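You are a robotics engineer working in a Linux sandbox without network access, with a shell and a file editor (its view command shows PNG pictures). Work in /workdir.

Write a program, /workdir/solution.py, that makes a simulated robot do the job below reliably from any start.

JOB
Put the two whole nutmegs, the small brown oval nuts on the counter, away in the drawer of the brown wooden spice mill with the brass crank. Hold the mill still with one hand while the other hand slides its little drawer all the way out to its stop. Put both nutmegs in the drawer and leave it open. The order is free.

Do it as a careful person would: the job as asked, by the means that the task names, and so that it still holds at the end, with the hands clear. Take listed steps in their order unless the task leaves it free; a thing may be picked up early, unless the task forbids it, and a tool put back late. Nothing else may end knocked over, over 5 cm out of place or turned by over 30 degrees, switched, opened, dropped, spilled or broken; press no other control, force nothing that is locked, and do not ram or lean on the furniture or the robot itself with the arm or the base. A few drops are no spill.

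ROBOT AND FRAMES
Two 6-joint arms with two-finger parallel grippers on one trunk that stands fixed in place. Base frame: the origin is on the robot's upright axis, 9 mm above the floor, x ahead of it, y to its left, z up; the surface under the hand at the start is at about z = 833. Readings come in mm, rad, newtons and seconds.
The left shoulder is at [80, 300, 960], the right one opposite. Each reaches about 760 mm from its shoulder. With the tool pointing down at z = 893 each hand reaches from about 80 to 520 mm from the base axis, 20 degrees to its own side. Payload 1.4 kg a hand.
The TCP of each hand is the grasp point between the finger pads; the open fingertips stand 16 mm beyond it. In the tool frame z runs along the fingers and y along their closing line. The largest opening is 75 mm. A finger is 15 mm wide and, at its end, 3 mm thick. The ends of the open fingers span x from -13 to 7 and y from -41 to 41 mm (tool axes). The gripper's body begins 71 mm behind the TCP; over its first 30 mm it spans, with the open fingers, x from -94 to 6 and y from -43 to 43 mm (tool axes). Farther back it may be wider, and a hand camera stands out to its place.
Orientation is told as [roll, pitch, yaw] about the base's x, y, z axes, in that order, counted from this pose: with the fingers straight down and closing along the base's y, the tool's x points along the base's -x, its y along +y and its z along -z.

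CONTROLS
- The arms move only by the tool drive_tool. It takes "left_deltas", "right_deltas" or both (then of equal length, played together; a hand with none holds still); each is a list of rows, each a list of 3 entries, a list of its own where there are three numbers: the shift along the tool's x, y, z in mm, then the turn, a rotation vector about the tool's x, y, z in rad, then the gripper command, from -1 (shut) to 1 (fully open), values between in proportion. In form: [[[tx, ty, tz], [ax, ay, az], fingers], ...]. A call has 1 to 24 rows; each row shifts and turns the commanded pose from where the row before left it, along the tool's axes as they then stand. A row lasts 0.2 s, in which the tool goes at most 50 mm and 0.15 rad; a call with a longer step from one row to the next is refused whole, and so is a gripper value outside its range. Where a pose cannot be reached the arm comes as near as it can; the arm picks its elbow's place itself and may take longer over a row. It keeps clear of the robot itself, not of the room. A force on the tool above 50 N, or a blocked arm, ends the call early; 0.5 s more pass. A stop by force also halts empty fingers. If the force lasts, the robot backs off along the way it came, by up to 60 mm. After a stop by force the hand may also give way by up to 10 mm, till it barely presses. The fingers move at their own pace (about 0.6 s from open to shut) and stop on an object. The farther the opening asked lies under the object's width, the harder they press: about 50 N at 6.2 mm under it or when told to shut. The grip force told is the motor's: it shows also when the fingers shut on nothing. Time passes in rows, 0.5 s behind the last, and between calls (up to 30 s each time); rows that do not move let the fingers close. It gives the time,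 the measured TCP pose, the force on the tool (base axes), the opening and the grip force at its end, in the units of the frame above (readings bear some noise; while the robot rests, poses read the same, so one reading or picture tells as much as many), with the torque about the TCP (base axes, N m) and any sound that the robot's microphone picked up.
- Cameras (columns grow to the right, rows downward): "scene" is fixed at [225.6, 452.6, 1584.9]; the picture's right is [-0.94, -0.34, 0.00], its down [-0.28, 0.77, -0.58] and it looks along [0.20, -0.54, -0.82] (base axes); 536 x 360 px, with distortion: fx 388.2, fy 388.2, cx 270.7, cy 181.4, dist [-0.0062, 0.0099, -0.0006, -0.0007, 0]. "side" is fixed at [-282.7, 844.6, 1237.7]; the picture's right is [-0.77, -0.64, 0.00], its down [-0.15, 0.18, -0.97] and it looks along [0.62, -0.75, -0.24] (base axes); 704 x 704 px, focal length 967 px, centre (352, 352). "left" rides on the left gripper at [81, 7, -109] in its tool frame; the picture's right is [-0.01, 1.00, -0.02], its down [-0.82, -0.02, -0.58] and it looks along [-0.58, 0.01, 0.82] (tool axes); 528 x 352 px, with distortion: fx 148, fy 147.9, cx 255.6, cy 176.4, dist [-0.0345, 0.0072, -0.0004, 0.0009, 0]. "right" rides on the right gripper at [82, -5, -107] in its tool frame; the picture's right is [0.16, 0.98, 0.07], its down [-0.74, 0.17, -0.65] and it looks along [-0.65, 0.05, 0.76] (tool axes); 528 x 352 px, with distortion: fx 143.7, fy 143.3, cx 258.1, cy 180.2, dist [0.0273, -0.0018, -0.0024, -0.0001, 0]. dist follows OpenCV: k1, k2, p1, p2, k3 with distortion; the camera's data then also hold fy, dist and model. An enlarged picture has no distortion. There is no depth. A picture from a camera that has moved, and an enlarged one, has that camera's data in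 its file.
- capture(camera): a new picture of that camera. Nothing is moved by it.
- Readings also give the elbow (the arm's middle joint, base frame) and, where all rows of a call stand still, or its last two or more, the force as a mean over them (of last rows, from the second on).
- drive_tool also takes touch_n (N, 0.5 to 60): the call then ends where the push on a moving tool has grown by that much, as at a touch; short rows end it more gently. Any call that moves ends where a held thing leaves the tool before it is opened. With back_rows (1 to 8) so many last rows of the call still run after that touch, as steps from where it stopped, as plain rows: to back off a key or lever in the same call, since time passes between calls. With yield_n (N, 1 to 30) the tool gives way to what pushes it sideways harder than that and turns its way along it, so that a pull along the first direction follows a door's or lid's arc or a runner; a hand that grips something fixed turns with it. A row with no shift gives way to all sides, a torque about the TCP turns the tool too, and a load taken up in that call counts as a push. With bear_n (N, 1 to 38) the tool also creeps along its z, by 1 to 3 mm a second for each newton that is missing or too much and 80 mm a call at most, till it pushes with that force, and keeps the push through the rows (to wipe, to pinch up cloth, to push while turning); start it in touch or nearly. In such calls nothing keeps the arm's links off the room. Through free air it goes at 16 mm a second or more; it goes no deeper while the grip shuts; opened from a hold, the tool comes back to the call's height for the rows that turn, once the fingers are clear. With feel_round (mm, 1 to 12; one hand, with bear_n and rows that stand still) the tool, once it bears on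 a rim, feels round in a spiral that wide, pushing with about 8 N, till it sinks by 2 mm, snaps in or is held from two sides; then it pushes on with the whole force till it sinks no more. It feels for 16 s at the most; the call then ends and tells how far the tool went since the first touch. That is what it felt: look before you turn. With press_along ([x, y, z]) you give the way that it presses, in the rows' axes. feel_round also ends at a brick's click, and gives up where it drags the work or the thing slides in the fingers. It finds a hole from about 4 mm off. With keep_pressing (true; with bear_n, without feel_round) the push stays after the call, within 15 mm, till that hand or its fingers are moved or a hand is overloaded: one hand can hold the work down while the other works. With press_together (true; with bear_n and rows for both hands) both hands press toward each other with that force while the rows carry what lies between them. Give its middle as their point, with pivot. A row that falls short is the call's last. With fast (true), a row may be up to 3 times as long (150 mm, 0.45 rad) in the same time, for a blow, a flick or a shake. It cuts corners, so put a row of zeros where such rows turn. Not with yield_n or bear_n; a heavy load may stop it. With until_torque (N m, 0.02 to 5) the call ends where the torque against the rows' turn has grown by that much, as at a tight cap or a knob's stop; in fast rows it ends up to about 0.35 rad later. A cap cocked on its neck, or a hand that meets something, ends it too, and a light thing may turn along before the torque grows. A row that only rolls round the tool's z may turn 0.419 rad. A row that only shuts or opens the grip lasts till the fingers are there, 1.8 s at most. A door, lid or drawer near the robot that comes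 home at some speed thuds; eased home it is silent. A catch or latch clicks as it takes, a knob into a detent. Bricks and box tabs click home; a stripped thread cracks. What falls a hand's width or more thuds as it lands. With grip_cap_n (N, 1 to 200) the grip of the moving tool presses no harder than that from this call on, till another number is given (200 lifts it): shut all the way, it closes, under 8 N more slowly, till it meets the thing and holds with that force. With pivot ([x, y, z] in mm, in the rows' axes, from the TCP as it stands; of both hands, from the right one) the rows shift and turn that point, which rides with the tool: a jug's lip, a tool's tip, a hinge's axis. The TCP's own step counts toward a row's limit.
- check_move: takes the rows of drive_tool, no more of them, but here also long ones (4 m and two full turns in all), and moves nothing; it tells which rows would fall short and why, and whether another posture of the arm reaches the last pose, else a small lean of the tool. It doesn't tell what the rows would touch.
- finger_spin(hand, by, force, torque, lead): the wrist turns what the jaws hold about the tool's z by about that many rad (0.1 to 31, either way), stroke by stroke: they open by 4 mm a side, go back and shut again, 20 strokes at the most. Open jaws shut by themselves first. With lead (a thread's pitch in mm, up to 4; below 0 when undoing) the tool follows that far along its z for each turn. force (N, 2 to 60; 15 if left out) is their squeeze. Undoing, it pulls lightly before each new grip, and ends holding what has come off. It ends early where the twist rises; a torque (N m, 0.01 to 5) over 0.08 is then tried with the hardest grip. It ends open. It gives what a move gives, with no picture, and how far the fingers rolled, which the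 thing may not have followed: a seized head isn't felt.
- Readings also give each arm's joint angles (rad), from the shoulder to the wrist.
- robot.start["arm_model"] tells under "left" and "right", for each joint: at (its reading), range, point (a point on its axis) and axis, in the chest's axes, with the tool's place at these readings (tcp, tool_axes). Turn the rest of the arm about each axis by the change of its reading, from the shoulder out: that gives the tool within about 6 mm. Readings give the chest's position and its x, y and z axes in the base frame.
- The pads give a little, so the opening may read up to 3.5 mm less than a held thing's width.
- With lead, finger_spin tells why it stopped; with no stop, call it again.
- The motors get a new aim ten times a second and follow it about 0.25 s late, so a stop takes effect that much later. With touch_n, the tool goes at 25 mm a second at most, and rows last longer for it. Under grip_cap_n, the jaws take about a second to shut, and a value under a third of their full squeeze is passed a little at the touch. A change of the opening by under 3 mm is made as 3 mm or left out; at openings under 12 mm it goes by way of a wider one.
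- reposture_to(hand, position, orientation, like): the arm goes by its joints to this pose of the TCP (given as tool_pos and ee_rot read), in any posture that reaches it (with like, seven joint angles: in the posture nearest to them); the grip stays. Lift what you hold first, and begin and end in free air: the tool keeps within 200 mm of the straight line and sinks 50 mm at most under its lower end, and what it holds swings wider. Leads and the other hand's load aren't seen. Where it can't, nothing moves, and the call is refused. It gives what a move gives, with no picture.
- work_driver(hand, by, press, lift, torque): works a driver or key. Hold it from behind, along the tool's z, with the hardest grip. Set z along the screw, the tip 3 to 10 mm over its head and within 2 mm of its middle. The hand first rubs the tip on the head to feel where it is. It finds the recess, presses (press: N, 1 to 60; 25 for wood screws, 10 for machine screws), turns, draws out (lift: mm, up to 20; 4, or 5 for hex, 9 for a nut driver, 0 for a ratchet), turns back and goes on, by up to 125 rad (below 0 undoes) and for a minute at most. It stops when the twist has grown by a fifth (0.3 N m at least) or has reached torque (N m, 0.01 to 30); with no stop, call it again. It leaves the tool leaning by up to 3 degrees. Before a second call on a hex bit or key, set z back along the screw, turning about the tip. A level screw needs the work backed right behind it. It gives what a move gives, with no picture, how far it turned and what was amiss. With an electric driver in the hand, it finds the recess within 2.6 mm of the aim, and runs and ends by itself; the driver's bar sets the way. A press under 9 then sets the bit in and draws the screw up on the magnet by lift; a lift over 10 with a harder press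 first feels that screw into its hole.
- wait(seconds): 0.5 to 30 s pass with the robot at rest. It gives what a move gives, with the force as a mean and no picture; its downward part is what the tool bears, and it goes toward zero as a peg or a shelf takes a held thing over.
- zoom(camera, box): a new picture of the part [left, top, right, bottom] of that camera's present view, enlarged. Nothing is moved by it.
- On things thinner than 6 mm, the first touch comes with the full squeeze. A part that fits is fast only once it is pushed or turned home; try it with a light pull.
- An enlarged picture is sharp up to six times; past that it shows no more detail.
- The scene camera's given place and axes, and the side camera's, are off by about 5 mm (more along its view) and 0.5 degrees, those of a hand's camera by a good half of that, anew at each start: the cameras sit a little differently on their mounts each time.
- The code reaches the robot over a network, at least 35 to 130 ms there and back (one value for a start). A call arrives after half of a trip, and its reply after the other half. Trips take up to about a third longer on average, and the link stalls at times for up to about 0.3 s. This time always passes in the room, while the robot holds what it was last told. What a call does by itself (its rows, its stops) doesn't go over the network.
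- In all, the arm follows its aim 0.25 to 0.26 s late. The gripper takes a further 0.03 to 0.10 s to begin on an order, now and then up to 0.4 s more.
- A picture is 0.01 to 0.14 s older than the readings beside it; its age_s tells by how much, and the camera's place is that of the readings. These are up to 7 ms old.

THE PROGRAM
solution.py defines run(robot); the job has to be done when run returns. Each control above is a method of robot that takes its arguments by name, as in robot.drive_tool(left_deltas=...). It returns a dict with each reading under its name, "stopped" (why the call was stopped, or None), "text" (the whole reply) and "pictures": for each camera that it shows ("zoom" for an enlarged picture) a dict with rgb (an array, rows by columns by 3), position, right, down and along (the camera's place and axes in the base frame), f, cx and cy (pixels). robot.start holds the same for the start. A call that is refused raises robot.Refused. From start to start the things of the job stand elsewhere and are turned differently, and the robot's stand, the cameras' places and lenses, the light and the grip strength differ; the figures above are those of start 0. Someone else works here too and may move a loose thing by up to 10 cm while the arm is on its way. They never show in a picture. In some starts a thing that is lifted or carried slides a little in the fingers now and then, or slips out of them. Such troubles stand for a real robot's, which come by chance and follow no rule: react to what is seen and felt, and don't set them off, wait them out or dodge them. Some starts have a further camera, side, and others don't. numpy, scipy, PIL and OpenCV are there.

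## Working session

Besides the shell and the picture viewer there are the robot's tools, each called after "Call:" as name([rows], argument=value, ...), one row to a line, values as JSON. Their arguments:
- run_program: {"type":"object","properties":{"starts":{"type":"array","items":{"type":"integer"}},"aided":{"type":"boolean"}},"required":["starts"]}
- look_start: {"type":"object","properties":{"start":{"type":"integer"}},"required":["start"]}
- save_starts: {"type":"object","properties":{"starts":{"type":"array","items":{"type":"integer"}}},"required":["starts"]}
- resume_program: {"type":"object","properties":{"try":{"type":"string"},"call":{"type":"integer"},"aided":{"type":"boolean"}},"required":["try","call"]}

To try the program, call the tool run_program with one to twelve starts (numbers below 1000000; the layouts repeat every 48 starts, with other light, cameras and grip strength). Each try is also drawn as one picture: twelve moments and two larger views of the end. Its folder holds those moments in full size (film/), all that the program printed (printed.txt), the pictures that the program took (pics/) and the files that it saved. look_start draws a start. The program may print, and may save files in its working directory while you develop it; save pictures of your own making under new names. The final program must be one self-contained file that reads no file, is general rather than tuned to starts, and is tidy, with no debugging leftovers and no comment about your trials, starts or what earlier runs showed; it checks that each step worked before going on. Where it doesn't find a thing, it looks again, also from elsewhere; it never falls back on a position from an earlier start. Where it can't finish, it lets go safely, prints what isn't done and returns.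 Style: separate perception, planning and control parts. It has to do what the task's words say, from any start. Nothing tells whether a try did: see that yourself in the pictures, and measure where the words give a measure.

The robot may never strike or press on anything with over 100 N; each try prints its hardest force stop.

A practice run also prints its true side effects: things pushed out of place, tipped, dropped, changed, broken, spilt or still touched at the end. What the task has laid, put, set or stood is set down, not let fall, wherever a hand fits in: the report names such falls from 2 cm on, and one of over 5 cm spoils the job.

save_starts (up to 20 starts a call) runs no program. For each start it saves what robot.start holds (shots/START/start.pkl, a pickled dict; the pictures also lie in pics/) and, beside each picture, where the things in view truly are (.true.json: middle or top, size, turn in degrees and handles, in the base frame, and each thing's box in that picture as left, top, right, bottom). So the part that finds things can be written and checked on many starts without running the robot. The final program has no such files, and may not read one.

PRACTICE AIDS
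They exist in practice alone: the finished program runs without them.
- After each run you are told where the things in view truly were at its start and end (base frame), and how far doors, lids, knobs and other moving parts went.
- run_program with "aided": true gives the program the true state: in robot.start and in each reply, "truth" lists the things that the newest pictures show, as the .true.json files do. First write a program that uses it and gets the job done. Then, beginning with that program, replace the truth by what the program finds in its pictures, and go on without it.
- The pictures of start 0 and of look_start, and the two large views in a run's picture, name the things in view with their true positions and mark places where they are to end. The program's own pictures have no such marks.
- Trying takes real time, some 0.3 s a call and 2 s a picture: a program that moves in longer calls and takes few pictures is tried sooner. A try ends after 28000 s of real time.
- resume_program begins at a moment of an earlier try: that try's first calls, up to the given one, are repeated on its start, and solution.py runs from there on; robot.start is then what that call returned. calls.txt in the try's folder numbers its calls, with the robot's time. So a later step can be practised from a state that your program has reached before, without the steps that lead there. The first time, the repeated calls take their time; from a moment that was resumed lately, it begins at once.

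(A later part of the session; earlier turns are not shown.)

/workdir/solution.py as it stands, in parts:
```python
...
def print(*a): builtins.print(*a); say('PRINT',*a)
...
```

```bash
cd /workdir && grep -n "A camera's whole view" parts/*.py && cat mk.sh && wc -l parts/*.py && python dev/lint.py
```

```text
parts/p9a_look.py:119:        """A camera's whole view, placed by the mill where that shows; the map is made from those that are well placed."""
#!/bin/sh
cd /workdir; cat parts/p*.py > solution.py; [ "$1" = final ] || cat parts/x_dbg.py >> solution.py; python -m py_compile solution.py
    22 parts/e1.py
    52 parts/e2.py
    75 parts/e3.py
    60 parts/e4.py
    26 parts/e5.py
    23 parts/e6.py
    31 parts/e7.py
   121 parts/p0_head.py
    85 parts/p1_kin.py
   172 parts/p2_shapes.py
   254 parts/p3_view.py
   309 parts/p4_world.py
   199 parts/p5_room.py
   188 parts/p6_path.py
   439 parts/p7_plan.py
   190 parts/p8_rig.py
   172 parts/p9a_look.py
   464 parts/p9b_job.py
    57 parts/x_ctl0.py
    81 parts/x_dbg.py
  3020 total
unused run
undefined set() lines 2593
p9a 119 122 """A camera's whole view, placed by the mill where that shows; the map is made from those that are well placed."""
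```

```bash
cd /workdir && sed -i "119s/.*/        \"\"\"A camera's whole view, placed by the mill where that shows; the map is made from the well placed ones.\"\"\"/" parts/p9a_look.py && sed -n 115,125p parts/p9a_look.py && python dev/lint.py && ./mk.sh final && wc solution.py && grep -n -i "truth\|open(\|pickle\|imwrite\|np.save\|debug\|trial\|start [0-9]" solution.py
```

```text
        for hand in hands:
            self.rig.travel(hand, self.planner.rest(hand, self.lenses["scene"].pose[:3, 3]))

    def overview(self, camera):
        """A camera's whole view, placed by the mill where that shows; the map is made from the well placed ones."""
        self.mill(camera)
        view = self.rig.view(camera)
        if self.world.aim_doubt(view) < 0.022:
            self.sights.append((view, counter_marks(view, self.world.mill(), self.world.counter())))
        return view

unused run
undefined set() lines 2593
  2593  15531 134425 solution.py
2287:            self.park_mill(self.planner.nutmegs if self.drawer_open() else ())
2301:    def drawer_open(self):
2382:        if not self.drawer_open():
2490:        if self.drawer_open() and len(self.planner.drop(self.nutmeg_hand, self.world.mill())):
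2533:                (self.drawer_open(), self.open_drawer, "the drawer is not out to its stop"),
```

Call:
run_program(starts=[100031,200013,300028,400040,500019,600043,700005,800048,900037,123456])

```text
start 100031: the program ran to its end; ended at 447 s after 360 calls; force stops 0; side effects: none; picture: runs/027_start100031/film.png
truly, at the start (base frame, mm): spice mill middle [535.0, -521.0, 1029.0], turned 64.0 degrees; spice mill drawer middle [555.0, -531.0, 978.0], slid to 0.0 (shut 0.0, open 73.0); nutmeg middle [602.0, -365.0, 959.0], turned -50.0 degrees; spice mill drawer top [541.0, -524.0, 968.0], turned 64.0 degrees; nutmeg middle [542.0, -261.0, 959.0], turned -69.0 degrees; bottle of iced tea middle [317.0, -609.0, 1072.0], turned -84.0 degrees; spice mill crank middle [557.0, -475.0, 1135.0], turned to 0.0 degrees (shut 0.0, open 360.0); open-bay cabinet drawer middle [416.0, -720.0, 784.0], slid to 0.0 (shut 0.0, open 544.0); strawberry middle [258.0, -885.0, 968.0], turned 160.0 degrees
truly, at the end (base frame, mm): spice mill middle [542.0, -517.0, 1029.0], turned 65.0 degrees; spice mill drawer middle [628.0, -557.0, 978.0], slid to 73.2 (shut 0.0, open 73.0); nutmeg middle [618.0, -527.0, 977.0], turned -128.0 degrees; spice mill drawer top [614.0, -551.0, 968.0], turned 65.0 degrees; nutmeg middle [609.0, -556.0, 977.0], turned -142.0 degrees; bottle of iced tea middle [317.0, -609.0, 1072.0], turned -84.0 degrees; spice mill crank middle [565.0, -470.0, 1135.0], turned to -0.5 degrees (shut 0.0, open 360.0); jar of sesame middle [601.0, -145.0, 1001.0], turned 5.0 degrees
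truly, parts that move: spice mill drawer slides from 0 (shut) to 73 (open) mm: 0 at the start, 0 to 73.2 on the way, 73.2 at the end; spice mill crank turns from 0 (shut) to 360 (open) degrees: 0 at the start, -0.5 to 0 on the way, -0.5 at the end; open-bay cabinet drawer slides from 0 (shut) to 544 (open) mm: 0 at the start, 0 to 0 on the way, 0 at the end; rice cooker cook button slides from 0 (shut) to 2 (open) mm: -0 at the start, -0 to -0 on the way, -0 at the end; blender speed dial turns from 0 (shut) to 120 (open) degrees: 0 at the start, 0 to 0 on the way, 0 at the end; blender jug beater turns from 0 (shut) to 360 (open) degrees: 0 at the start, 0 to 0 on the way, 0 at the end; wide drawer cabinet top drawer slides from 0 (shut) to 544 (open) mm: 0 at the start, 0 to 0 on the way, 0 at the end

start 200013: the program ran to its end; ended at 281 s after 213 calls; force stops 0; side effects: none; picture: runs/027_start200013/film.png
truly, at the start (base frame, mm): spice mill middle [618.0, -177.0, 1046.0], turned -127.0 degrees; spice mill drawer middle [600.0, -164.0, 995.0], slid to 0.0 (shut 0.0, open 73.0); nutmeg middle [708.0, 194.0, 976.0], turned 131.0 degrees; nutmeg middle [654.0, 13.0, 976.0], turned 21.0 degrees; wide drawer cabinet top drawer middle [676.0, 348.0, 801.0], slid to 0.0 (shut 0.0, open 544.0); spice mill crank middle [587.0, -219.0, 1151.0], turned to 0.0 degrees (shut 0.0, open 360.0); bottle of hot sauce middle [705.0, -375.0, 1044.0], turned 44.0 degrees
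truly, at the end (base frame, mm): spice mill middle [619.0, -180.0, 1046.0], turned -125.0 degrees; spice mill drawer middle [541.0, -126.0, 995.0], slid to 73.2 (shut 0.0, open 73.0); nutmeg middle [555.0, -146.0, 994.0], turned 86.0 degrees; spice mill drawer top [553.0, -135.0, 984.0], turned -125.0 degrees; nutmeg middle [559.0, -120.0, 995.0], turned -5.0 degrees; spice mill crank middle [589.0, -223.0, 1151.0], turned to 0.0 degrees (shut 0.0, open 360.0); bag of nuts middle [582.0, 583.0, 1071.0], turned -35.0 degrees
truly, parts that move: spice mill drawer slides from 0 (shut) to 73 (open) mm: 0 at the start, 0 to 73.2 on the way, 73.2 at the end; wide drawer cabinet top drawer slides from 0 (shut) to 544 (open) mm: 0 at the start, 0 to 0 on the way, 0 at the end; spice mill crank turns from 0 (shut) to 360 (open) degrees: 0 at the start, 0 to 0 on the way, 0 at the end; rice cooker cook button slides from 0 (shut) to 2 (open) mm: -0 at the start, -0 to -0 on the way, -0 at the end; open-bay cabinet drawer slides from 0 (shut) to 544 (open) mm: 0 at the start, 0 to 0 on the way, 0 at the end; blender speed dial turns from 0 (shut) to 120 (open) degrees: 0 at the start, 0 to 0 on the way, 0 at the end

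start 300028: the program ran to its end; ended at 500 s after 368 calls; force stops 0; side effects: none; picture: runs/027_start300028/film.png
truly, at the start (base frame, mm): spice mill middle [458.0, 493.0, 1055.0], turned 101.0 degrees; spice mill drawer middle [480.0, 497.0, 1002.0], slid to 0.0 (shut 0.0, open 75.0); nutmeg middle [412.0, 704.0, 983.0], turned 37.0 degrees; nutmeg middle [263.0, 781.0, 983.0], turned -74.0 degrees; jar of turmeric middle [702.0, 464.0, 1026.0], turned 34.0 degrees; spice mill crank middle [448.0, 545.0, 1163.0], turned to 0.0 degrees (shut 0.0, open 360.0); can of sweet corn middle [210.0, 651.0, 1031.0], turned 123.0 degrees
truly, at the end (base frame, mm): spice mill middle [468.0, 517.0, 1055.0], turned 101.0 degrees; spice mill drawer middle [563.0, 536.0, 1002.0], slid to 74.8 (shut 0.0, open 75.0); nutmeg middle [576.0, 553.0, 1002.0], turned 82.0 degrees; spice mill drawer top [548.0, 533.0, 992.0], turned 101.0 degrees; nutmeg middle [556.0, 563.0, 1003.0], turned 162.0 degrees; can of sweet corn middle [210.0, 651.0, 1031.0], turned 123.0 degrees; spice mill crank middle [457.0, 569.0, 1163.0], turned to 0.8 degrees (shut 0.0, open 360.0)
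truly, parts that move: spice mill drawer slides from 0 (shut) to 75 (open) mm: 0 at the start, 0 to 74.8 on the way, 74.8 at the end; spice mill crank turns from 0 (shut) to 360 (open) degrees: 0 at the start, 0 to 0.8 on the way, 0.8 at the end; open-bay cabinet drawer slides from 0 (shut) to 556 (open) mm: 0 at the start, 0 to 0 on the way, 0 at the end; rice cooker cook button slides from 0 (shut) to 2 (open) mm: -0 at the start, -0 to -0 on the way, -0 at the end; blender speed dial turns from 0 (shut) to 120 (open) degrees: 0 at the start, 0 to 0 on the way, 0 at the end; wide drawer cabinet top drawer slides from 0 (shut) to 556 (open) mm: 0 at the start, 0 to 0 on the way, 0 at the end

start 400040: the program ran to its end; ended at 340 s after 281 calls; force stops 0; side effects: none; picture: runs/027_start400040/film.png
truly, at the start (base frame, mm): spice mill middle [510.0, -202.0, 952.0], turned 74.0 degrees; spice mill drawer middle [529.0, -207.0, 905.0], slid to 0.0 (shut 0.0, open 67.0); nutmeg middle [639.0, 10.0, 887.0], turned 153.0 degrees; spice mill drawer top [516.0, -203.0, 895.0], turned 74.0 degrees; nutmeg middle [436.0, 85.0, 887.0], turned -1.0 degrees; spice mill crank middle [523.0, -156.0, 1048.0], turned to 0.0 degrees (shut 0.0, open 360.0); bag of nuts middle [531.0, 539.0, 975.0], turned -41.0 degrees; wide drawer cabinet top drawer middle [597.0, 317.0, 727.0], slid to 0.0 (shut 0.0, open 498.0); mug middle [595.0, 161.0, 923.0], turned 138.0 degrees; open-bay cabinet drawer middle [611.0, -303.0, 727.0], slid to 0.0 (shut 0.0, open 498.0); strawberry middle [602.0, -512.0, 896.0], turned -159.0 degrees; strawberry middle [587.0, -559.0, 896.0], turned 71.0 degrees; berry dish middle [634.0, -537.0, 890.0], turned 1.0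 degrees; strawberry middle [651.0, -512.0, 897.0], turned -23.0 degrees; strawberry middle [630.0, -562.0, 897.0], turned 119.0 degrees; olive oil bottle middle [203.0, 705.0, 1007.0], turned -89.0 degrees
truly, at the end (base frame, mm): spice mill middle [513.0, -201.0, 952.0], turned 74.0 degrees; spice mill drawer middle [597.0, -224.0, 905.0], slid to 67.1 (shut 0.0, open 67.0); nutmeg middle [595.0, -206.0, 905.0], turned 53.0 degrees; spice mill drawer top [583.0, -220.0, 895.0], turned 74.0 degrees; nutmeg middle [588.0, -230.0, 904.0], turned 155.0 degrees; spice mill crank middle [526.0, -155.0, 1048.0], turned to -0.0 degrees (shut 0.0, open 360.0); olive oil bottle middle [203.0, 705.0, 1007.0], turned -89.0 degrees; bag of nuts middle [531.0, 539.0, 975.0], turned -41.0 degrees; salt bottle middle [342.0, 729.0, 974.0], turned -109.0 degrees; mug middle [595.0, 161.0, 923.0], turned 138.0 degrees; strawberry middle [602.0, -512.0, 896.0], turned -159.0 degrees
truly, parts that move: spice mill drawer slides from 0 (shut) to 67 (open) mm: 0 at the start, 0 to 67.1 on the way, 67.1 at the end; spice mill crank turns from 0 (shut) to 360 (open) degrees: 0 at the start, 0 to 0 on the way, -0 at the end; wide drawer cabinet top drawer slides from 0 (shut) to 498 (open) mm: 0 at the start, 0 to 0 on the way, 0 at the end; open-bay cabinet drawer slides from 0 (shut) to 498 (open) mm: 0 at the start, 0 to 0 on the way, 0 at the end; blender speed dial turns from 0 (shut) to 120 (open) degrees: 0 at the start, 0 to 0 on the way, 0 at the end; rice cooker cook button slides from 0 (shut) to 1 (open) mm: -0 at the start, -0 to -0 on the way, -0 at the end

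start 500019: the program ran to its end; ended at 382 s after 287 calls; force stops 0; side effects: none; picture: runs/027_start500019/film.png
truly, at the start (base frame, mm): spice mill middle [384.0, 638.0, 1055.0], turned 83.0 degrees; spice mill drawer middle [406.0, 636.0, 1003.0], slid to 0.0 (shut 0.0, open 75.0); nutmeg middle [273.0, 847.0, 984.0], turned 59.0 degrees; nutmeg middle [144.0, 639.0, 984.0], turned 102.0 degrees; spice mill crank middle [391.0, 691.0, 1163.0], turned to 0.0 degrees (shut 0.0, open 360.0); box of biscotti middle [11.0, 851.0, 1064.0], turned -65.0 degrees; open-bay cabinet drawer middle [539.0, 568.0, 806.0], slid to 0.0 (shut 0.0, open 554.0)
truly, at the end (base frame, mm): spice mill middle [383.0, 641.0, 1055.0], turned 77.0 degrees; spice mill drawer middle [477.0, 620.0, 1003.0], slid to 74.6 (shut 0.0, open 75.0); nutmeg middle [472.0, 604.0, 1002.0], turned 82.0 degrees; spice mill drawer top [462.0, 624.0, 992.0], turned 77.0 degrees; nutmeg middle [469.0, 637.0, 1003.0], turned -178.0 degrees; spice mill crank middle [395.0, 693.0, 1163.0], turned to 0.0 degrees (shut 0.0, open 360.0)
truly, parts that move: spice mill drawer slides from 0 (shut) to 75 (open) mm: 0 at the start, 0 to 74.6 on the way, 74.6 at the end; spice mill crank turns from 0 (shut) to 360 (open) degrees: 0 at the start, 0 to 0 on the way, 0 at the end; open-bay cabinet drawer slides from 0 (shut) to 554 (open) mm: 0 at the start, 0 to 0 on the way, 0 at the end; rice cooker cook button slides from 0 (shut) to 2 (open) mm: -0 at the start, -0 to -0 on the way, -0 at the end; blender speed dial turns from 0 (shut) to 120 (open) degrees: 0 at the start, 0 to 0 on the way, 0 at the end; wide drawer cabinet top drawer slides from 0 (shut) to 554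 (open) mm: 0 at the start, 0 to 0 on the way, 0 at the end

start 600043: the program ran to its end; ended at 388 s after 304 calls; force stops 0; side effects: none; picture: runs/027_start600043/film.png
truly, at the start (base frame, mm): spice mill middle [458.0, 638.0, 1031.0], turned -72.0 degrees; spice mill drawer middle [438.0, 631.0, 980.0], slid to 0.0 (shut 0.0, open 73.0); nutmeg middle [58.0, 832.0, 962.0], turned 56.0 degrees; nutmeg middle [81.0, 665.0, 962.0], turned -148.0 degrees; spice mill crank middle [475.0, 589.0, 1137.0], turned to 0.0 degrees (shut 0.0, open 360.0); wide drawer cabinet top drawer middle [-118.0, 774.0, 787.0], slid to 0.0 (shut 0.0, open 543.0)
truly, at the end (base frame, mm): spice mill middle [461.0, 640.0, 1031.0], turned -71.0 degrees; spice mill drawer middle [371.0, 610.0, 980.0], slid to 72.9 (shut 0.0, open 73.0); nutmeg middle [367.0, 629.0, 980.0], turned -9.0 degrees; spice mill drawer top [386.0, 615.0, 970.0], turned -71.0 degrees; nutmeg middle [367.0, 595.0, 979.0], turned 121.0 degrees; spice mill crank middle [480.0, 592.0, 1137.0], turned to 2.5 degrees (shut 0.0, open 360.0)
truly, parts that move: spice mill drawer slides from 0 (shut) to 73 (open) mm: 0 at the start, 0 to 73 on the way, 72.9 at the end; spice mill crank turns from 0 (shut) to 360 (open) degrees: 0 at the start, 0 to 2.5 on the way, 2.5 at the end; wide drawer cabinet top drawer slides from 0 (shut) to 543 (open) mm: 0 at the start, 0 to 0 on the way, 0 at the end; rice cooker cook button slides from 0 (shut) to 2 (open) mm: -0 at the start, -0 to -0 on the way, -0 at the end; blender speed dial turns from 0 (shut) to 120 (open) degrees: 0 at the start, 0 to 0 on the way, 0 at the end; open-bay cabinet drawer slides from 0 (shut) to 543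 (open) mm: 0 at the start, 0 to 0 on the way, 0 at the end; blender jug beater turns from 0 (shut) to 360 (open) degrees: 0 at the start, 0 to 0 on the way, 0 at the end

start 700005: the program ran to its end; ended at 289 s after 216 calls; force stops 0; side effects: none; picture: runs/027_start700005/film.png
truly, at the start (base frame, mm): spice mill middle [505.0, -41.0, 945.0], turned 55.0 degrees; spice mill drawer middle [521.0, -53.0, 898.0], slid to 0.0 (shut 0.0, open 67.0); nutmeg middle [663.0, -14.0, 881.0], turned 164.0 degrees; spice mill drawer top [510.0, -45.0, 888.0], turned 55.0 degrees; nutmeg middle [459.0, 135.0, 881.0], turned 48.0 degrees; bag of nuts middle [569.0, 548.0, 968.0], turned -42.0 degrees; open-bay cabinet drawer middle [631.0, -299.0, 720.0], slid to 0.0 (shut 0.0, open 501.0); wide drawer cabinet top drawer middle [631.0, 324.0, 720.0], slid to 0.0 (shut 0.0, open 501.0); strawberry middle [617.0, -509.0, 889.0], turned -160.0 degrees; strawberry middle [601.0, -556.0, 889.0], turned 70.0 degrees; spice mill crank middle [533.0, -2.0, 1042.0], turned to 0.0 degrees (shut 0.0, open 360.0); berry dish middle [649.0, -534.0, 883.0], turned 0.0 degrees; strawberry middle [667.0, -510.0, 890.0], turned -24.0 degrees; strawberry middle [645.0, -559.0, 890.0], turned 118.0 degrees; olive oil bottle middle [243.0, 722.0, 1001.0], turned -90.0 degrees
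truly, at the end (base frame, mm): spice mill middle [505.0, -41.0, 945.0], turned 54.0 degrees; spice mill drawer middle [576.0, -92.0, 898.0], slid to 67.4 (shut 0.0, open 67.0); nutmeg middle [575.0, -79.0, 898.0], turned -156.0 degrees; spice mill drawer top [565.0, -84.0, 888.0], turned 54.0 degrees; nutmeg middle [573.0, -59.0, 898.0], turned 15.0 degrees; olive oil bottle middle [243.0, 722.0, 1001.0], turned -90.0 degrees; bag of nuts middle [569.0, 548.0, 968.0], turned -42.0 degrees; spice mill crank middle [533.0, -2.0, 1042.0], turned to -0.0 degrees (shut 0.0, open 360.0); salt bottle middle [384.0, 743.0, 967.0], turned -110.0 degrees; strawberry middle [617.0, -509.0, 889.0], turned -160.0 degrees
truly, parts that move: spice mill drawer slides from 0 (shut) to 67 (open) mm: 0 at the start, 0 to 67.4 on the way, 67.4 at the end; open-bay cabinet drawer slides from 0 (shut) to 501 (open) mm: 0 at the start, 0 to 0 on the way, 0 at the end; wide drawer cabinet top drawer slides from 0 (shut) to 501 (open) mm: 0 at the start, 0 to 0 on the way, 0 at the end; spice mill crank turns from 0 (shut) to 360 (open) degrees: 0 at the start, 0 to 0 on the way, -0 at the end; rice cooker cook button slides from 0 (shut) to 1 (open) mm: -0 at the start, -0 to -0 on the way, -0 at the end; blender speed dial turns from 0 (shut) to 120 (open) degrees: 0 at the start, 0 to 0 on the way, 0 at the end; blender jug beater turns from 0 (shut) to 360 (open) degrees: 0 at the start, 0 to 0 on the way, 0 at the end

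start 800048: the program ran to its end; ended at 260 s after 189 calls; force stops 0; side effects: none; picture: runs/027_start800048/film.png
truly, at the start (base frame, mm): spice mill middle [451.0, -199.0, 949.0], turned 144.0 degrees; spice mill drawer middle [462.0, -183.0, 902.0], slid to 0.0 (shut 0.0, open 67.0); nutmeg middle [470.0, -44.0, 885.0], turned 134.0 degrees; spice mill drawer top [454.0, -194.0, 893.0], turned 144.0 degrees; nutmeg middle [529.0, 3.0, 885.0], turned 124.0 degrees; jar of lentils middle [407.0, -441.0, 928.0], turned 156.0 degrees; lid middle [407.0, -441.0, 976.0], turned 156.0 degrees; spice mill crank middle [413.0, -171.0, 1044.0], turned to 0.0 degrees (shut 0.0, open 360.0); bag of nuts middle [543.0, 509.0, 971.0], turned -42.0 degrees; open-bay cabinet drawer middle [601.0, -328.0, 726.0], slid to 0.0 (shut 0.0, open 494.0); wide drawer cabinet top drawer middle [602.0, 287.0, 726.0], slid to 0.0 (shut 0.0, open 494.0); strawberry middle [586.0, -535.0, 893.0], turned -160.0 degrees; strawberry middle [571.0, -581.0, 893.0], turned 70.0 degrees; olive oil bottle middle [221.0, 681.0, 1004.0], turned -90.0 degrees; berry dish middle [617.0, -560.0, 887.0], turned 0.0 degrees; strawberry middle [636.0, -536.0, 894.0], turned -24.0 degrees
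truly, at the end (base frame, mm): spice mill middle [451.0, -198.0, 949.0], turned 144.0 degrees; spice mill drawer middle [502.0, -129.0, 902.0], slid to 66.5 (shut 0.0, open 67.0); nutmeg middle [486.0, -123.0, 902.0], turned -86.0 degrees; spice mill drawer top [493.0, -140.0, 893.0], turned 144.0 degrees; nutmeg middle [523.0, -140.0, 903.0], turned 20.0 degrees; lid middle [407.0, -441.0, 976.0], turned 156.0 degrees; jar of lentils middle [407.0, -441.0, 928.0], turned 156.0 degrees; spice mill crank middle [413.0, -170.0, 1044.0], turned to 0.0 degrees (shut 0.0, open 360.0); olive oil bottle middle [221.0, 681.0, 1004.0], turned -90.0 degrees; salt bottle middle [360.0, 702.0, 970.0], turned -110.0 degrees; bag of nuts middle [543.0, 509.0, 971.0], turned -42.0 degrees; cooking spoon middle [314.0, 778.0, 1037.0], turned -156.0 degrees; slotted spoon middle [263.0, 798.0, 1031.0], turned 115.0 degrees; strawberry middle [586.0, -535.0, 893.0], turned -160.0 degrees; wood utensil crock middle [298.0, 814.0, 966.0], turned 0.0 degrees; strawberry middle [571.0, -581.0, 893.0], turned 70.0 degrees
truly, parts that move: spice mill drawer slides from 0 (shut) to 67 (open) mm: 0 at the start, 0 to 66.5 on the way, 66.5 at the end; spice mill crank turns from 0 (shut) to 360 (open) degrees: 0 at the start, 0 to 0 on the way, 0 at the end; open-bay cabinet drawer slides from 0 (shut) to 494 (open) mm: 0 at the start, 0 to 0 on the way, 0 at the end; wide drawer cabinet top drawer slides from 0 (shut) to 494 (open) mm: 0 at the start, 0 to 0 on the way, 0 at the end; blender speed dial turns from 0 (shut) to 120 (open) degrees: 0 at the start, 0 to 0 on the way, 0 at the end; rice cooker cook button slides from 0 (shut) to 1 (open) mm: -0 at the start, -0 to -0 on the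 way, -0 at the end

start 900037: the program ran to its end; ended at 669 s after 438 calls; force stops 0; side effects: none; picture: runs/027_start900037/film.png
truly, at the start (base frame, mm): spice mill middle [245.0, -686.0, 1050.0], turned -61.0 degrees; spice mill drawer middle [226.0, -697.0, 998.0], slid to 0.0 (shut 0.0, open 74.0); nutmeg middle [475.0, -587.0, 980.0], turned 149.0 degrees; nutmeg middle [562.0, -472.0, 980.0], turned 13.0 degrees; spice mill crank middle [270.0, -732.0, 1157.0], turned to 0.0 degrees (shut 0.0, open 360.0); olive oil bottle middle [633.0, 290.0, 1111.0], turned -129.0 degrees; bottle of iced tea middle [410.0, -414.0, 1093.0], turned 9.0 degrees; open-bay cabinet drawer middle [263.0, -847.0, 804.0], slid to 0.0 (shut 0.0, open 548.0)
truly, at the end (base frame, mm): spice mill middle [249.0, -684.0, 1050.0], turned -60.0 degrees; spice mill drawer middle [166.0, -732.0, 998.0], slid to 73.7 (shut 0.0, open 74.0); nutmeg middle [178.0, -703.0, 998.0], turned -177.0 degrees; spice mill drawer top [179.0, -724.0, 988.0], turned -60.0 degrees; nutmeg middle [159.0, -738.0, 998.0], turned 12.0 degrees; bottle of iced tea middle [410.0, -414.0, 1093.0], turned 9.0 degrees; olive oil bottle middle [633.0, 290.0, 1111.0], turned -129.0 degrees
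truly, parts that move: spice mill drawer slides from 0 (shut) to 74 (open) mm: 0 at the start, 0 to 73.8 on the way, 73.7 at the end; spice mill crank turns from 0 (shut) to 360 (open) degrees: 0 at the start, 0 to 1.8 on the way, 1.8 at the end; open-bay cabinet drawer slides from 0 (shut) to 548 (open) mm: 0 at the start, 0 to 0 on the way, 0 at the end; rice cooker cook button slides from 0 (shut) to 2 (open) mm: -0 at the start, -0 to -0 on the way, -0 at the end; blender speed dial turns from 0 (shut) to 120 (open) degrees: 0 at the start, 0 to 0 on the way, 0 at the end; wide drawer cabinet top drawer slides from 0 (shut) to 548 (open) mm: 0 at the start, 0 to 0 on the way, 0 at the end
Setback: the right arm was held up on its way.

start 123456: the program ran to its end; ended at 254 s after 202 calls; force stops 0; side effects: none; picture: runs/027_start123456/film.png
truly, at the start (base frame, mm): spice mill middle [495.0, -110.0, 903.0], turned 164.0 degrees; spice mill drawer middle [501.0, -92.0, 858.0], slid to 0.0 (shut 0.0, open 64.0); nutmeg middle [544.0, 32.0, 842.0], turned -157.0 degrees; spice mill drawer top [497.0, -105.0, 849.0], turned 164.0 degrees; nutmeg middle [487.0, 114.0, 842.0], turned 153.0 degrees; bag of nuts middle [500.0, 463.0, 926.0], turned -41.0 degrees; bottle of fabric softener middle [588.0, 230.0, 948.0], turned 162.0 degrees; bottle of sesame oil middle [630.0, -258.0, 906.0], turned 63.0 degrees; spice mill crank middle [451.0, -97.0, 996.0], turned to 0.0 degrees (shut 0.0, open 360.0); wide drawer cabinet top drawer middle [560.0, 249.0, 688.0], slid to 0.0 (shut 0.0, open 479.0); open-bay cabinet drawer middle [568.0, -347.0, 688.0], slid to 0.0 (shut 0.0, open 479.0); strawberry middle [556.0, -548.0, 850.0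], turned -159.0 degrees; strawberry middle [542.0, -592.0, 850.0], turned 71.0 degrees; strawberry middle [604.0, -548.0, 851.0], turned -23.0 degrees; berry dish middle [587.0, -571.0, 844.0], turned 1.0 degrees; strawberry middle [584.0, -595.0, 851.0], turned 119.0 degrees
truly, at the end (base frame, mm): spice mill middle [492.0, -101.0, 903.0], turned 156.0 degrees; spice mill drawer middle [526.0, -25.0, 858.0], slid to 64.5 (shut 0.0, open 64.0); nutmeg middle [534.0, -37.0, 858.0], turned 165.0 degrees; spice mill drawer top [521.0, -37.0, 849.0], turned 156.0 degrees; nutmeg middle [507.0, -37.0, 859.0], turned -130.0 degrees; olive oil bottle middle [186.0, 626.0, 957.0], turned -89.0 degrees; spice mill crank middle [450.0, -82.0, 996.0], turned to -0.3 degrees (shut 0.0, open 360.0); bag of nuts middle [500.0, 463.0, 926.0], turned -41.0 degrees; salt bottle middle [320.0, 647.0, 924.0], turned -109.0 degrees; cooking spoon middle [275.0, 721.0, 989.0], turned -155.0 degrees; bottle of fabric softener middle [588.0, 230.0, 948.0], turned 162.0 degrees; slotted spoon middle [225.0, 739.0, 983.0], turned 115.0 degrees; bottle of sesame oil middle [630.0, -258.0, 906.0], turned 63.0 degrees; strawberry middle [556.0, -548.0, 850.0], turned -159.0 degrees; wood utensil crock middle [258.0, 755.0, 920.0], turned 1.0 degrees; strawberry middle [542.0, -592.0, 850.0], turned 71.0 degrees
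truly, parts that move: spice mill drawer slides from 0 (shut) to 64 (open) mm: 0 at the start, 0 to 64.5 on the way, 64.5 at the end; spice mill crank turns from 0 (shut) to 360 (open) degrees: 0 at the start, -0.3 to 0 on the way, -0.3 at the end; wide drawer cabinet top drawer slides from 0 (shut) to 479 (open) mm: 0 at the start, 0 to 0 on the way, 0 at the end; open-bay cabinet drawer slides from 0 (shut) to 479 (open) mm: 0 at the start, 0 to 0 on the way, 0 at the end; rice cooker cook button slides from 0 (shut) to 1 (open) mm: -0 at the start, -0 to -0 on the way, -0 at the end; wide drawer cabinet middle drawer slides from 0 (shut) to 479 (open) mm: 0 at the start, 0 to 0 on the way, 0 at the end; blender speed dial turns from 0 (shut) to 120 (open) degrees: 0 at the start, 0 to 0 on the way, 0 at the end
```

```bash
cd /workdir && ls -d runs/027_* && for d in runs/027_*; do echo "== $d"; cat $d/printed.txt; grep -i -c "thud\|slip\|left the tool\|leaves" $d/calls.txt; done; ls runs/027_start900037; cat parts/p*.py | cmp - solution.py && echo same
python - <<'E'
import numpy as np
D={100031:((614,-551,968),65,[(618,-527,977),(609,-556,977)]),
200013:((553,-135,984),-125,[(555,-146,994),(559,-120,995)]),
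300028:((548,533,992),101,[(576,553,1002),(556,563,1003)]),
400040:((583,-220,895),74,[(595,-206,905),(588,-230,904)]),
500019:((462,624,992),77,[(472,604,1002),(469,637,1003)]),
600043:((386,615,970),-71,[(367,629,980),(367,595,979)]),
700005:((565,-84,888),54,[(575,-79,898),(573,-59,898)]),
800048:((493,-140,893),144,[(486,-123,902),(523,-140,903)]),
900037:((179,-724,988),-60,[(178,-703,998),(159,-738,998)]),
123456:((521,-37,849),156,[(534,-37,858),(507,-37,859)])}
for k,(t,a,ns) in D.items():
    a=np.radians(a); out=np.array([np.sin(a),-np.cos(a)]); side=np.array([np.cos(a),np.sin(a)])
    print(k,[(round(float((np.array(n[:2])-t[:2])@out)),round(float((np.array(n[:2])-t[:2])@side)),n[2]-t[2]) for n in ns])
E
```

```text
runs/027_start100031
runs/027_start123456
runs/027_start200013
runs/027_start300028
runs/027_start400040
runs/027_start500019
runs/027_start600043
runs/027_start700005
runs/027_start800048
runs/027_start900037
== runs/027_start100031
0
== runs/027_start123456
0
== runs/027_start200013
0
== runs/027_start300028
0
== runs/027_start400040
0
== runs/027_start500019
0
== runs/027_start600043
0
== runs/027_start700005
0
== runs/027_start800048
0
== runs/027_start900037
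Setback: the right arm was held up on its way.
0
calls.txt
film
film.png
pics
printed.txt
solution.py
same
100031 [(-7, 23, 9), (-2, -7, 9)]
200013 [(-8, 8, 10), (4, -16, 11)]
300028 [(31, 14, 10), (14, 28, 11)]
400040 [(8, 17, 10), (8, -8, 9)]
500019 [(14, -17, 10), (4, 14, 11)]
600043 [(13, -19, 10), (24, 13, 9)]
700005 [(5, 10, 10), (-8, 25, 10)]
800048 [(10, 16, 9), (18, -24, 10)]
900037 [(-10, -19, 10), (24, 2, 10)]
123456 [(5, -12, 9), (-6, 13, 10)]
```

View /workdir/runs/027_start900037/film.png

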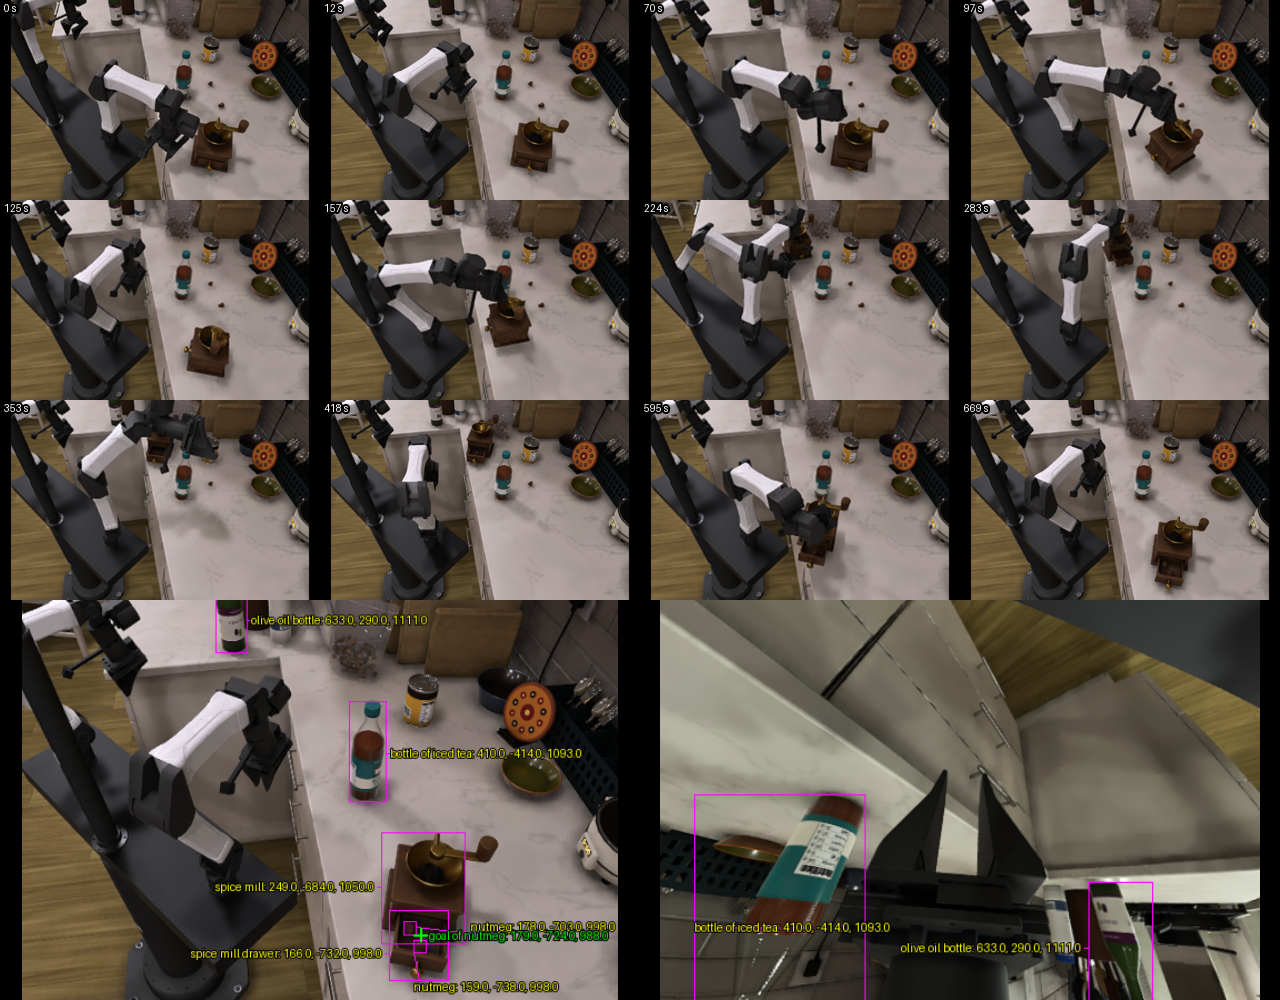

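View /workdir/runs/027_start300028/film.png

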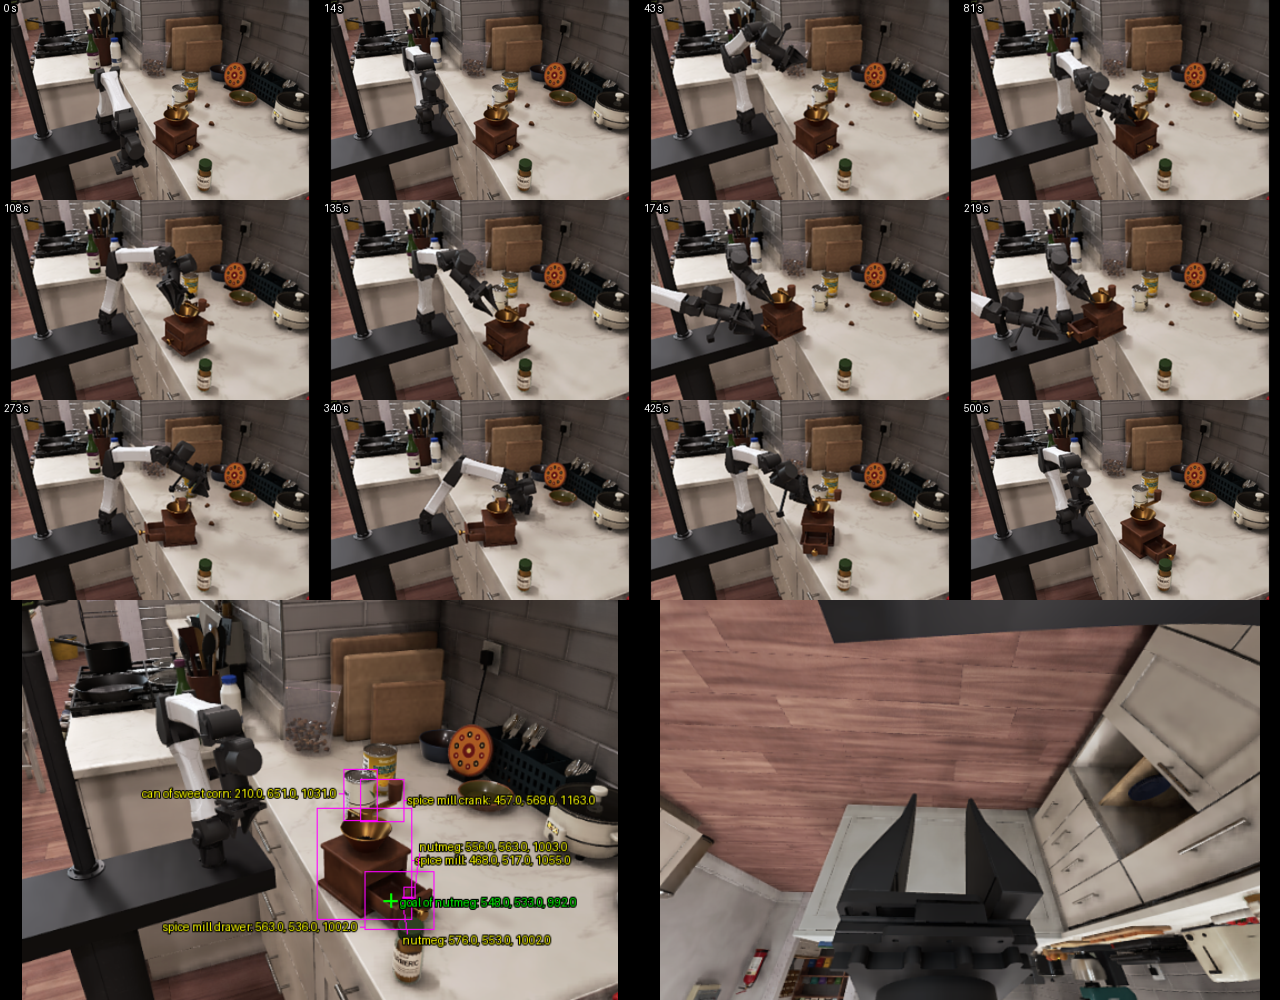

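```bash
cd /workdir && head -12 runs/027_start900037/calls.txt | cut -c1-220; grep -n -i "stop\|block\|short" runs/027_start900037/calls.txt | cut -c1-220 | head -20; echo; for d in runs/027_*; do echo "$d $(grep -i -c 'stop\|block' $d/calls.txt)"; done; grep -n "Setback\|print(" solution.py | cut -c1-170; ls runs/027_start900037/pics | grep png | tr '\n' ' '
```

```text
1 0.3 s capture
2 1.8 s zoom
3 4.6 s drive_tool
4 6.4 s drive_tool
5 7.8 s drive_tool
6 10.3 s drive_tool
7 10.4 s zoom
8 10.5 s capture
9 10.7 s zoom
10 12.1 s zoom
11 12.3 s capture
12 12.4 s zoom

runs/027_start100031 0
runs/027_start123456 0
runs/027_start200013 0
runs/027_start300028 0
runs/027_start400040 0
runs/027_start500019 0
runs/027_start600043 0
runs/027_start700005 0
runs/027_start800048 0
runs/027_start900037 0
2582:                print(f"Setback: {failure}.")
2593:            print(f"Not done: {complaint}.")
000_left.png 000_right.png 000_scene.png 000_side.png 001_scene.png 002_zoom.png 008_zoom.png 009_right.png 010_zoom.png 011_zoom.png 013_scene.png 014_zoom.png 015_side.png 016_left.png 017_right.png 018_right.png 022_zoom.png 023_left.png 028_zoom.png 029_right.png 035_zoom.png 036_right.png 040_zoom.png 041_zoom.png 042_zoom.png 045_right.png 047_right.png 051_right.png 057_right.png 061_right.png 062_zoom.png 063_zoom.png 065_right.png 066_zoom.png 067_zoom.png 080_right.png 081_zoom.png 082_zoom.png 089_right.png 090_zoom.png 091_zoom.png 096_right.png 101_right.png 103_right.png 106_right.png 111_right.png 115_right.png 116_zoom.png 117_zoom.png 119_right.png 120_zoom.png 121_zoom.png 153_right.png 154_zoom.png 155_zoom.png 163_right.png 164_zoom.png 165_zoom.png 169_left.png 171_left.png 175_left.png 180_left.png 181_zoom.png 182_zoom.png 185_left.png 186_zoom.png 187_zoom.png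 189_left.png 190_zoom.png 191_zoom.png 193_left.png 194_zoom.png 195_zoom.png 197_left.png 198_zoom.png 199_zoom.png 201_left.png 202_zoom.png 203_zoom.png 207_left.png 208_zoom.png 209_zoom.png 214_left.png 218_zoom.png 219_right.png 220_zoom.png 221_zoom.png 227_right.png 228_zoom.png 229_zoom.png 231_right.png 232_zoom.png 233_zoom.png 238_right.png 239_zoom.png 240_zoom.png 250_right.png 251_zoom.png 252_zoom.png 257_right.png 259_zoom.png 262_zoom.png 264_zoom.png 270_zoom.png 274_zoom.png 281_zoom.png 283_zoom.png 286_right.png 293_zoom.png 294_zoom.png 295_zoom.png 296_zoom.png 297_zoom.png 303_zoom.png 304_zoom.png 305_zoom.png 309_zoom.png 310_zoom.png 311_zoom.png 312_zoom.png 313_zoom.png 315_scene.png 316_zoom.png 317_side.png 318_zoom.png 319_left.png 320_zoom.png 321_right.png 323_zoom.png 324_right.png 326_zoom.png 331_zoom.png 333_zoom.png 336_zoom.png 341_right.png 351_right.png 353_right.png 356_right.png 362_zoom.png 363_zoom.png 364_zoom.png 365_zoom.png 368_right.png 370_right.png 372_right.png 377_right.png 383_right.png 384_zoom.png 385_zoom.png 388_right.png 389_zoom.png 390_zoom.png 415_right.png 416_zoom.png 417_zoom.png 423_right.png 424_zoom.png 425_zoom.png 429_right.png 432_zoom.png 434_zoom.png 436_zoom.png 441_zoom.png 444_zoom.png 445_zoom.png 446_zoom.png 448_right.png 449_zoom.png 450_zoom.png 457_right.png 458_zoom.png 459_zoom.png 466_right.png 467_zoom.png 468_zoom.png 473_zoom.png 475_zoom.png 476_zoom.png 477_zoom.png 478_zoom.png 479_zoom.png 480_zoom.png 481_zoom.png 482_zoom.png 483_zoom.png 
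```

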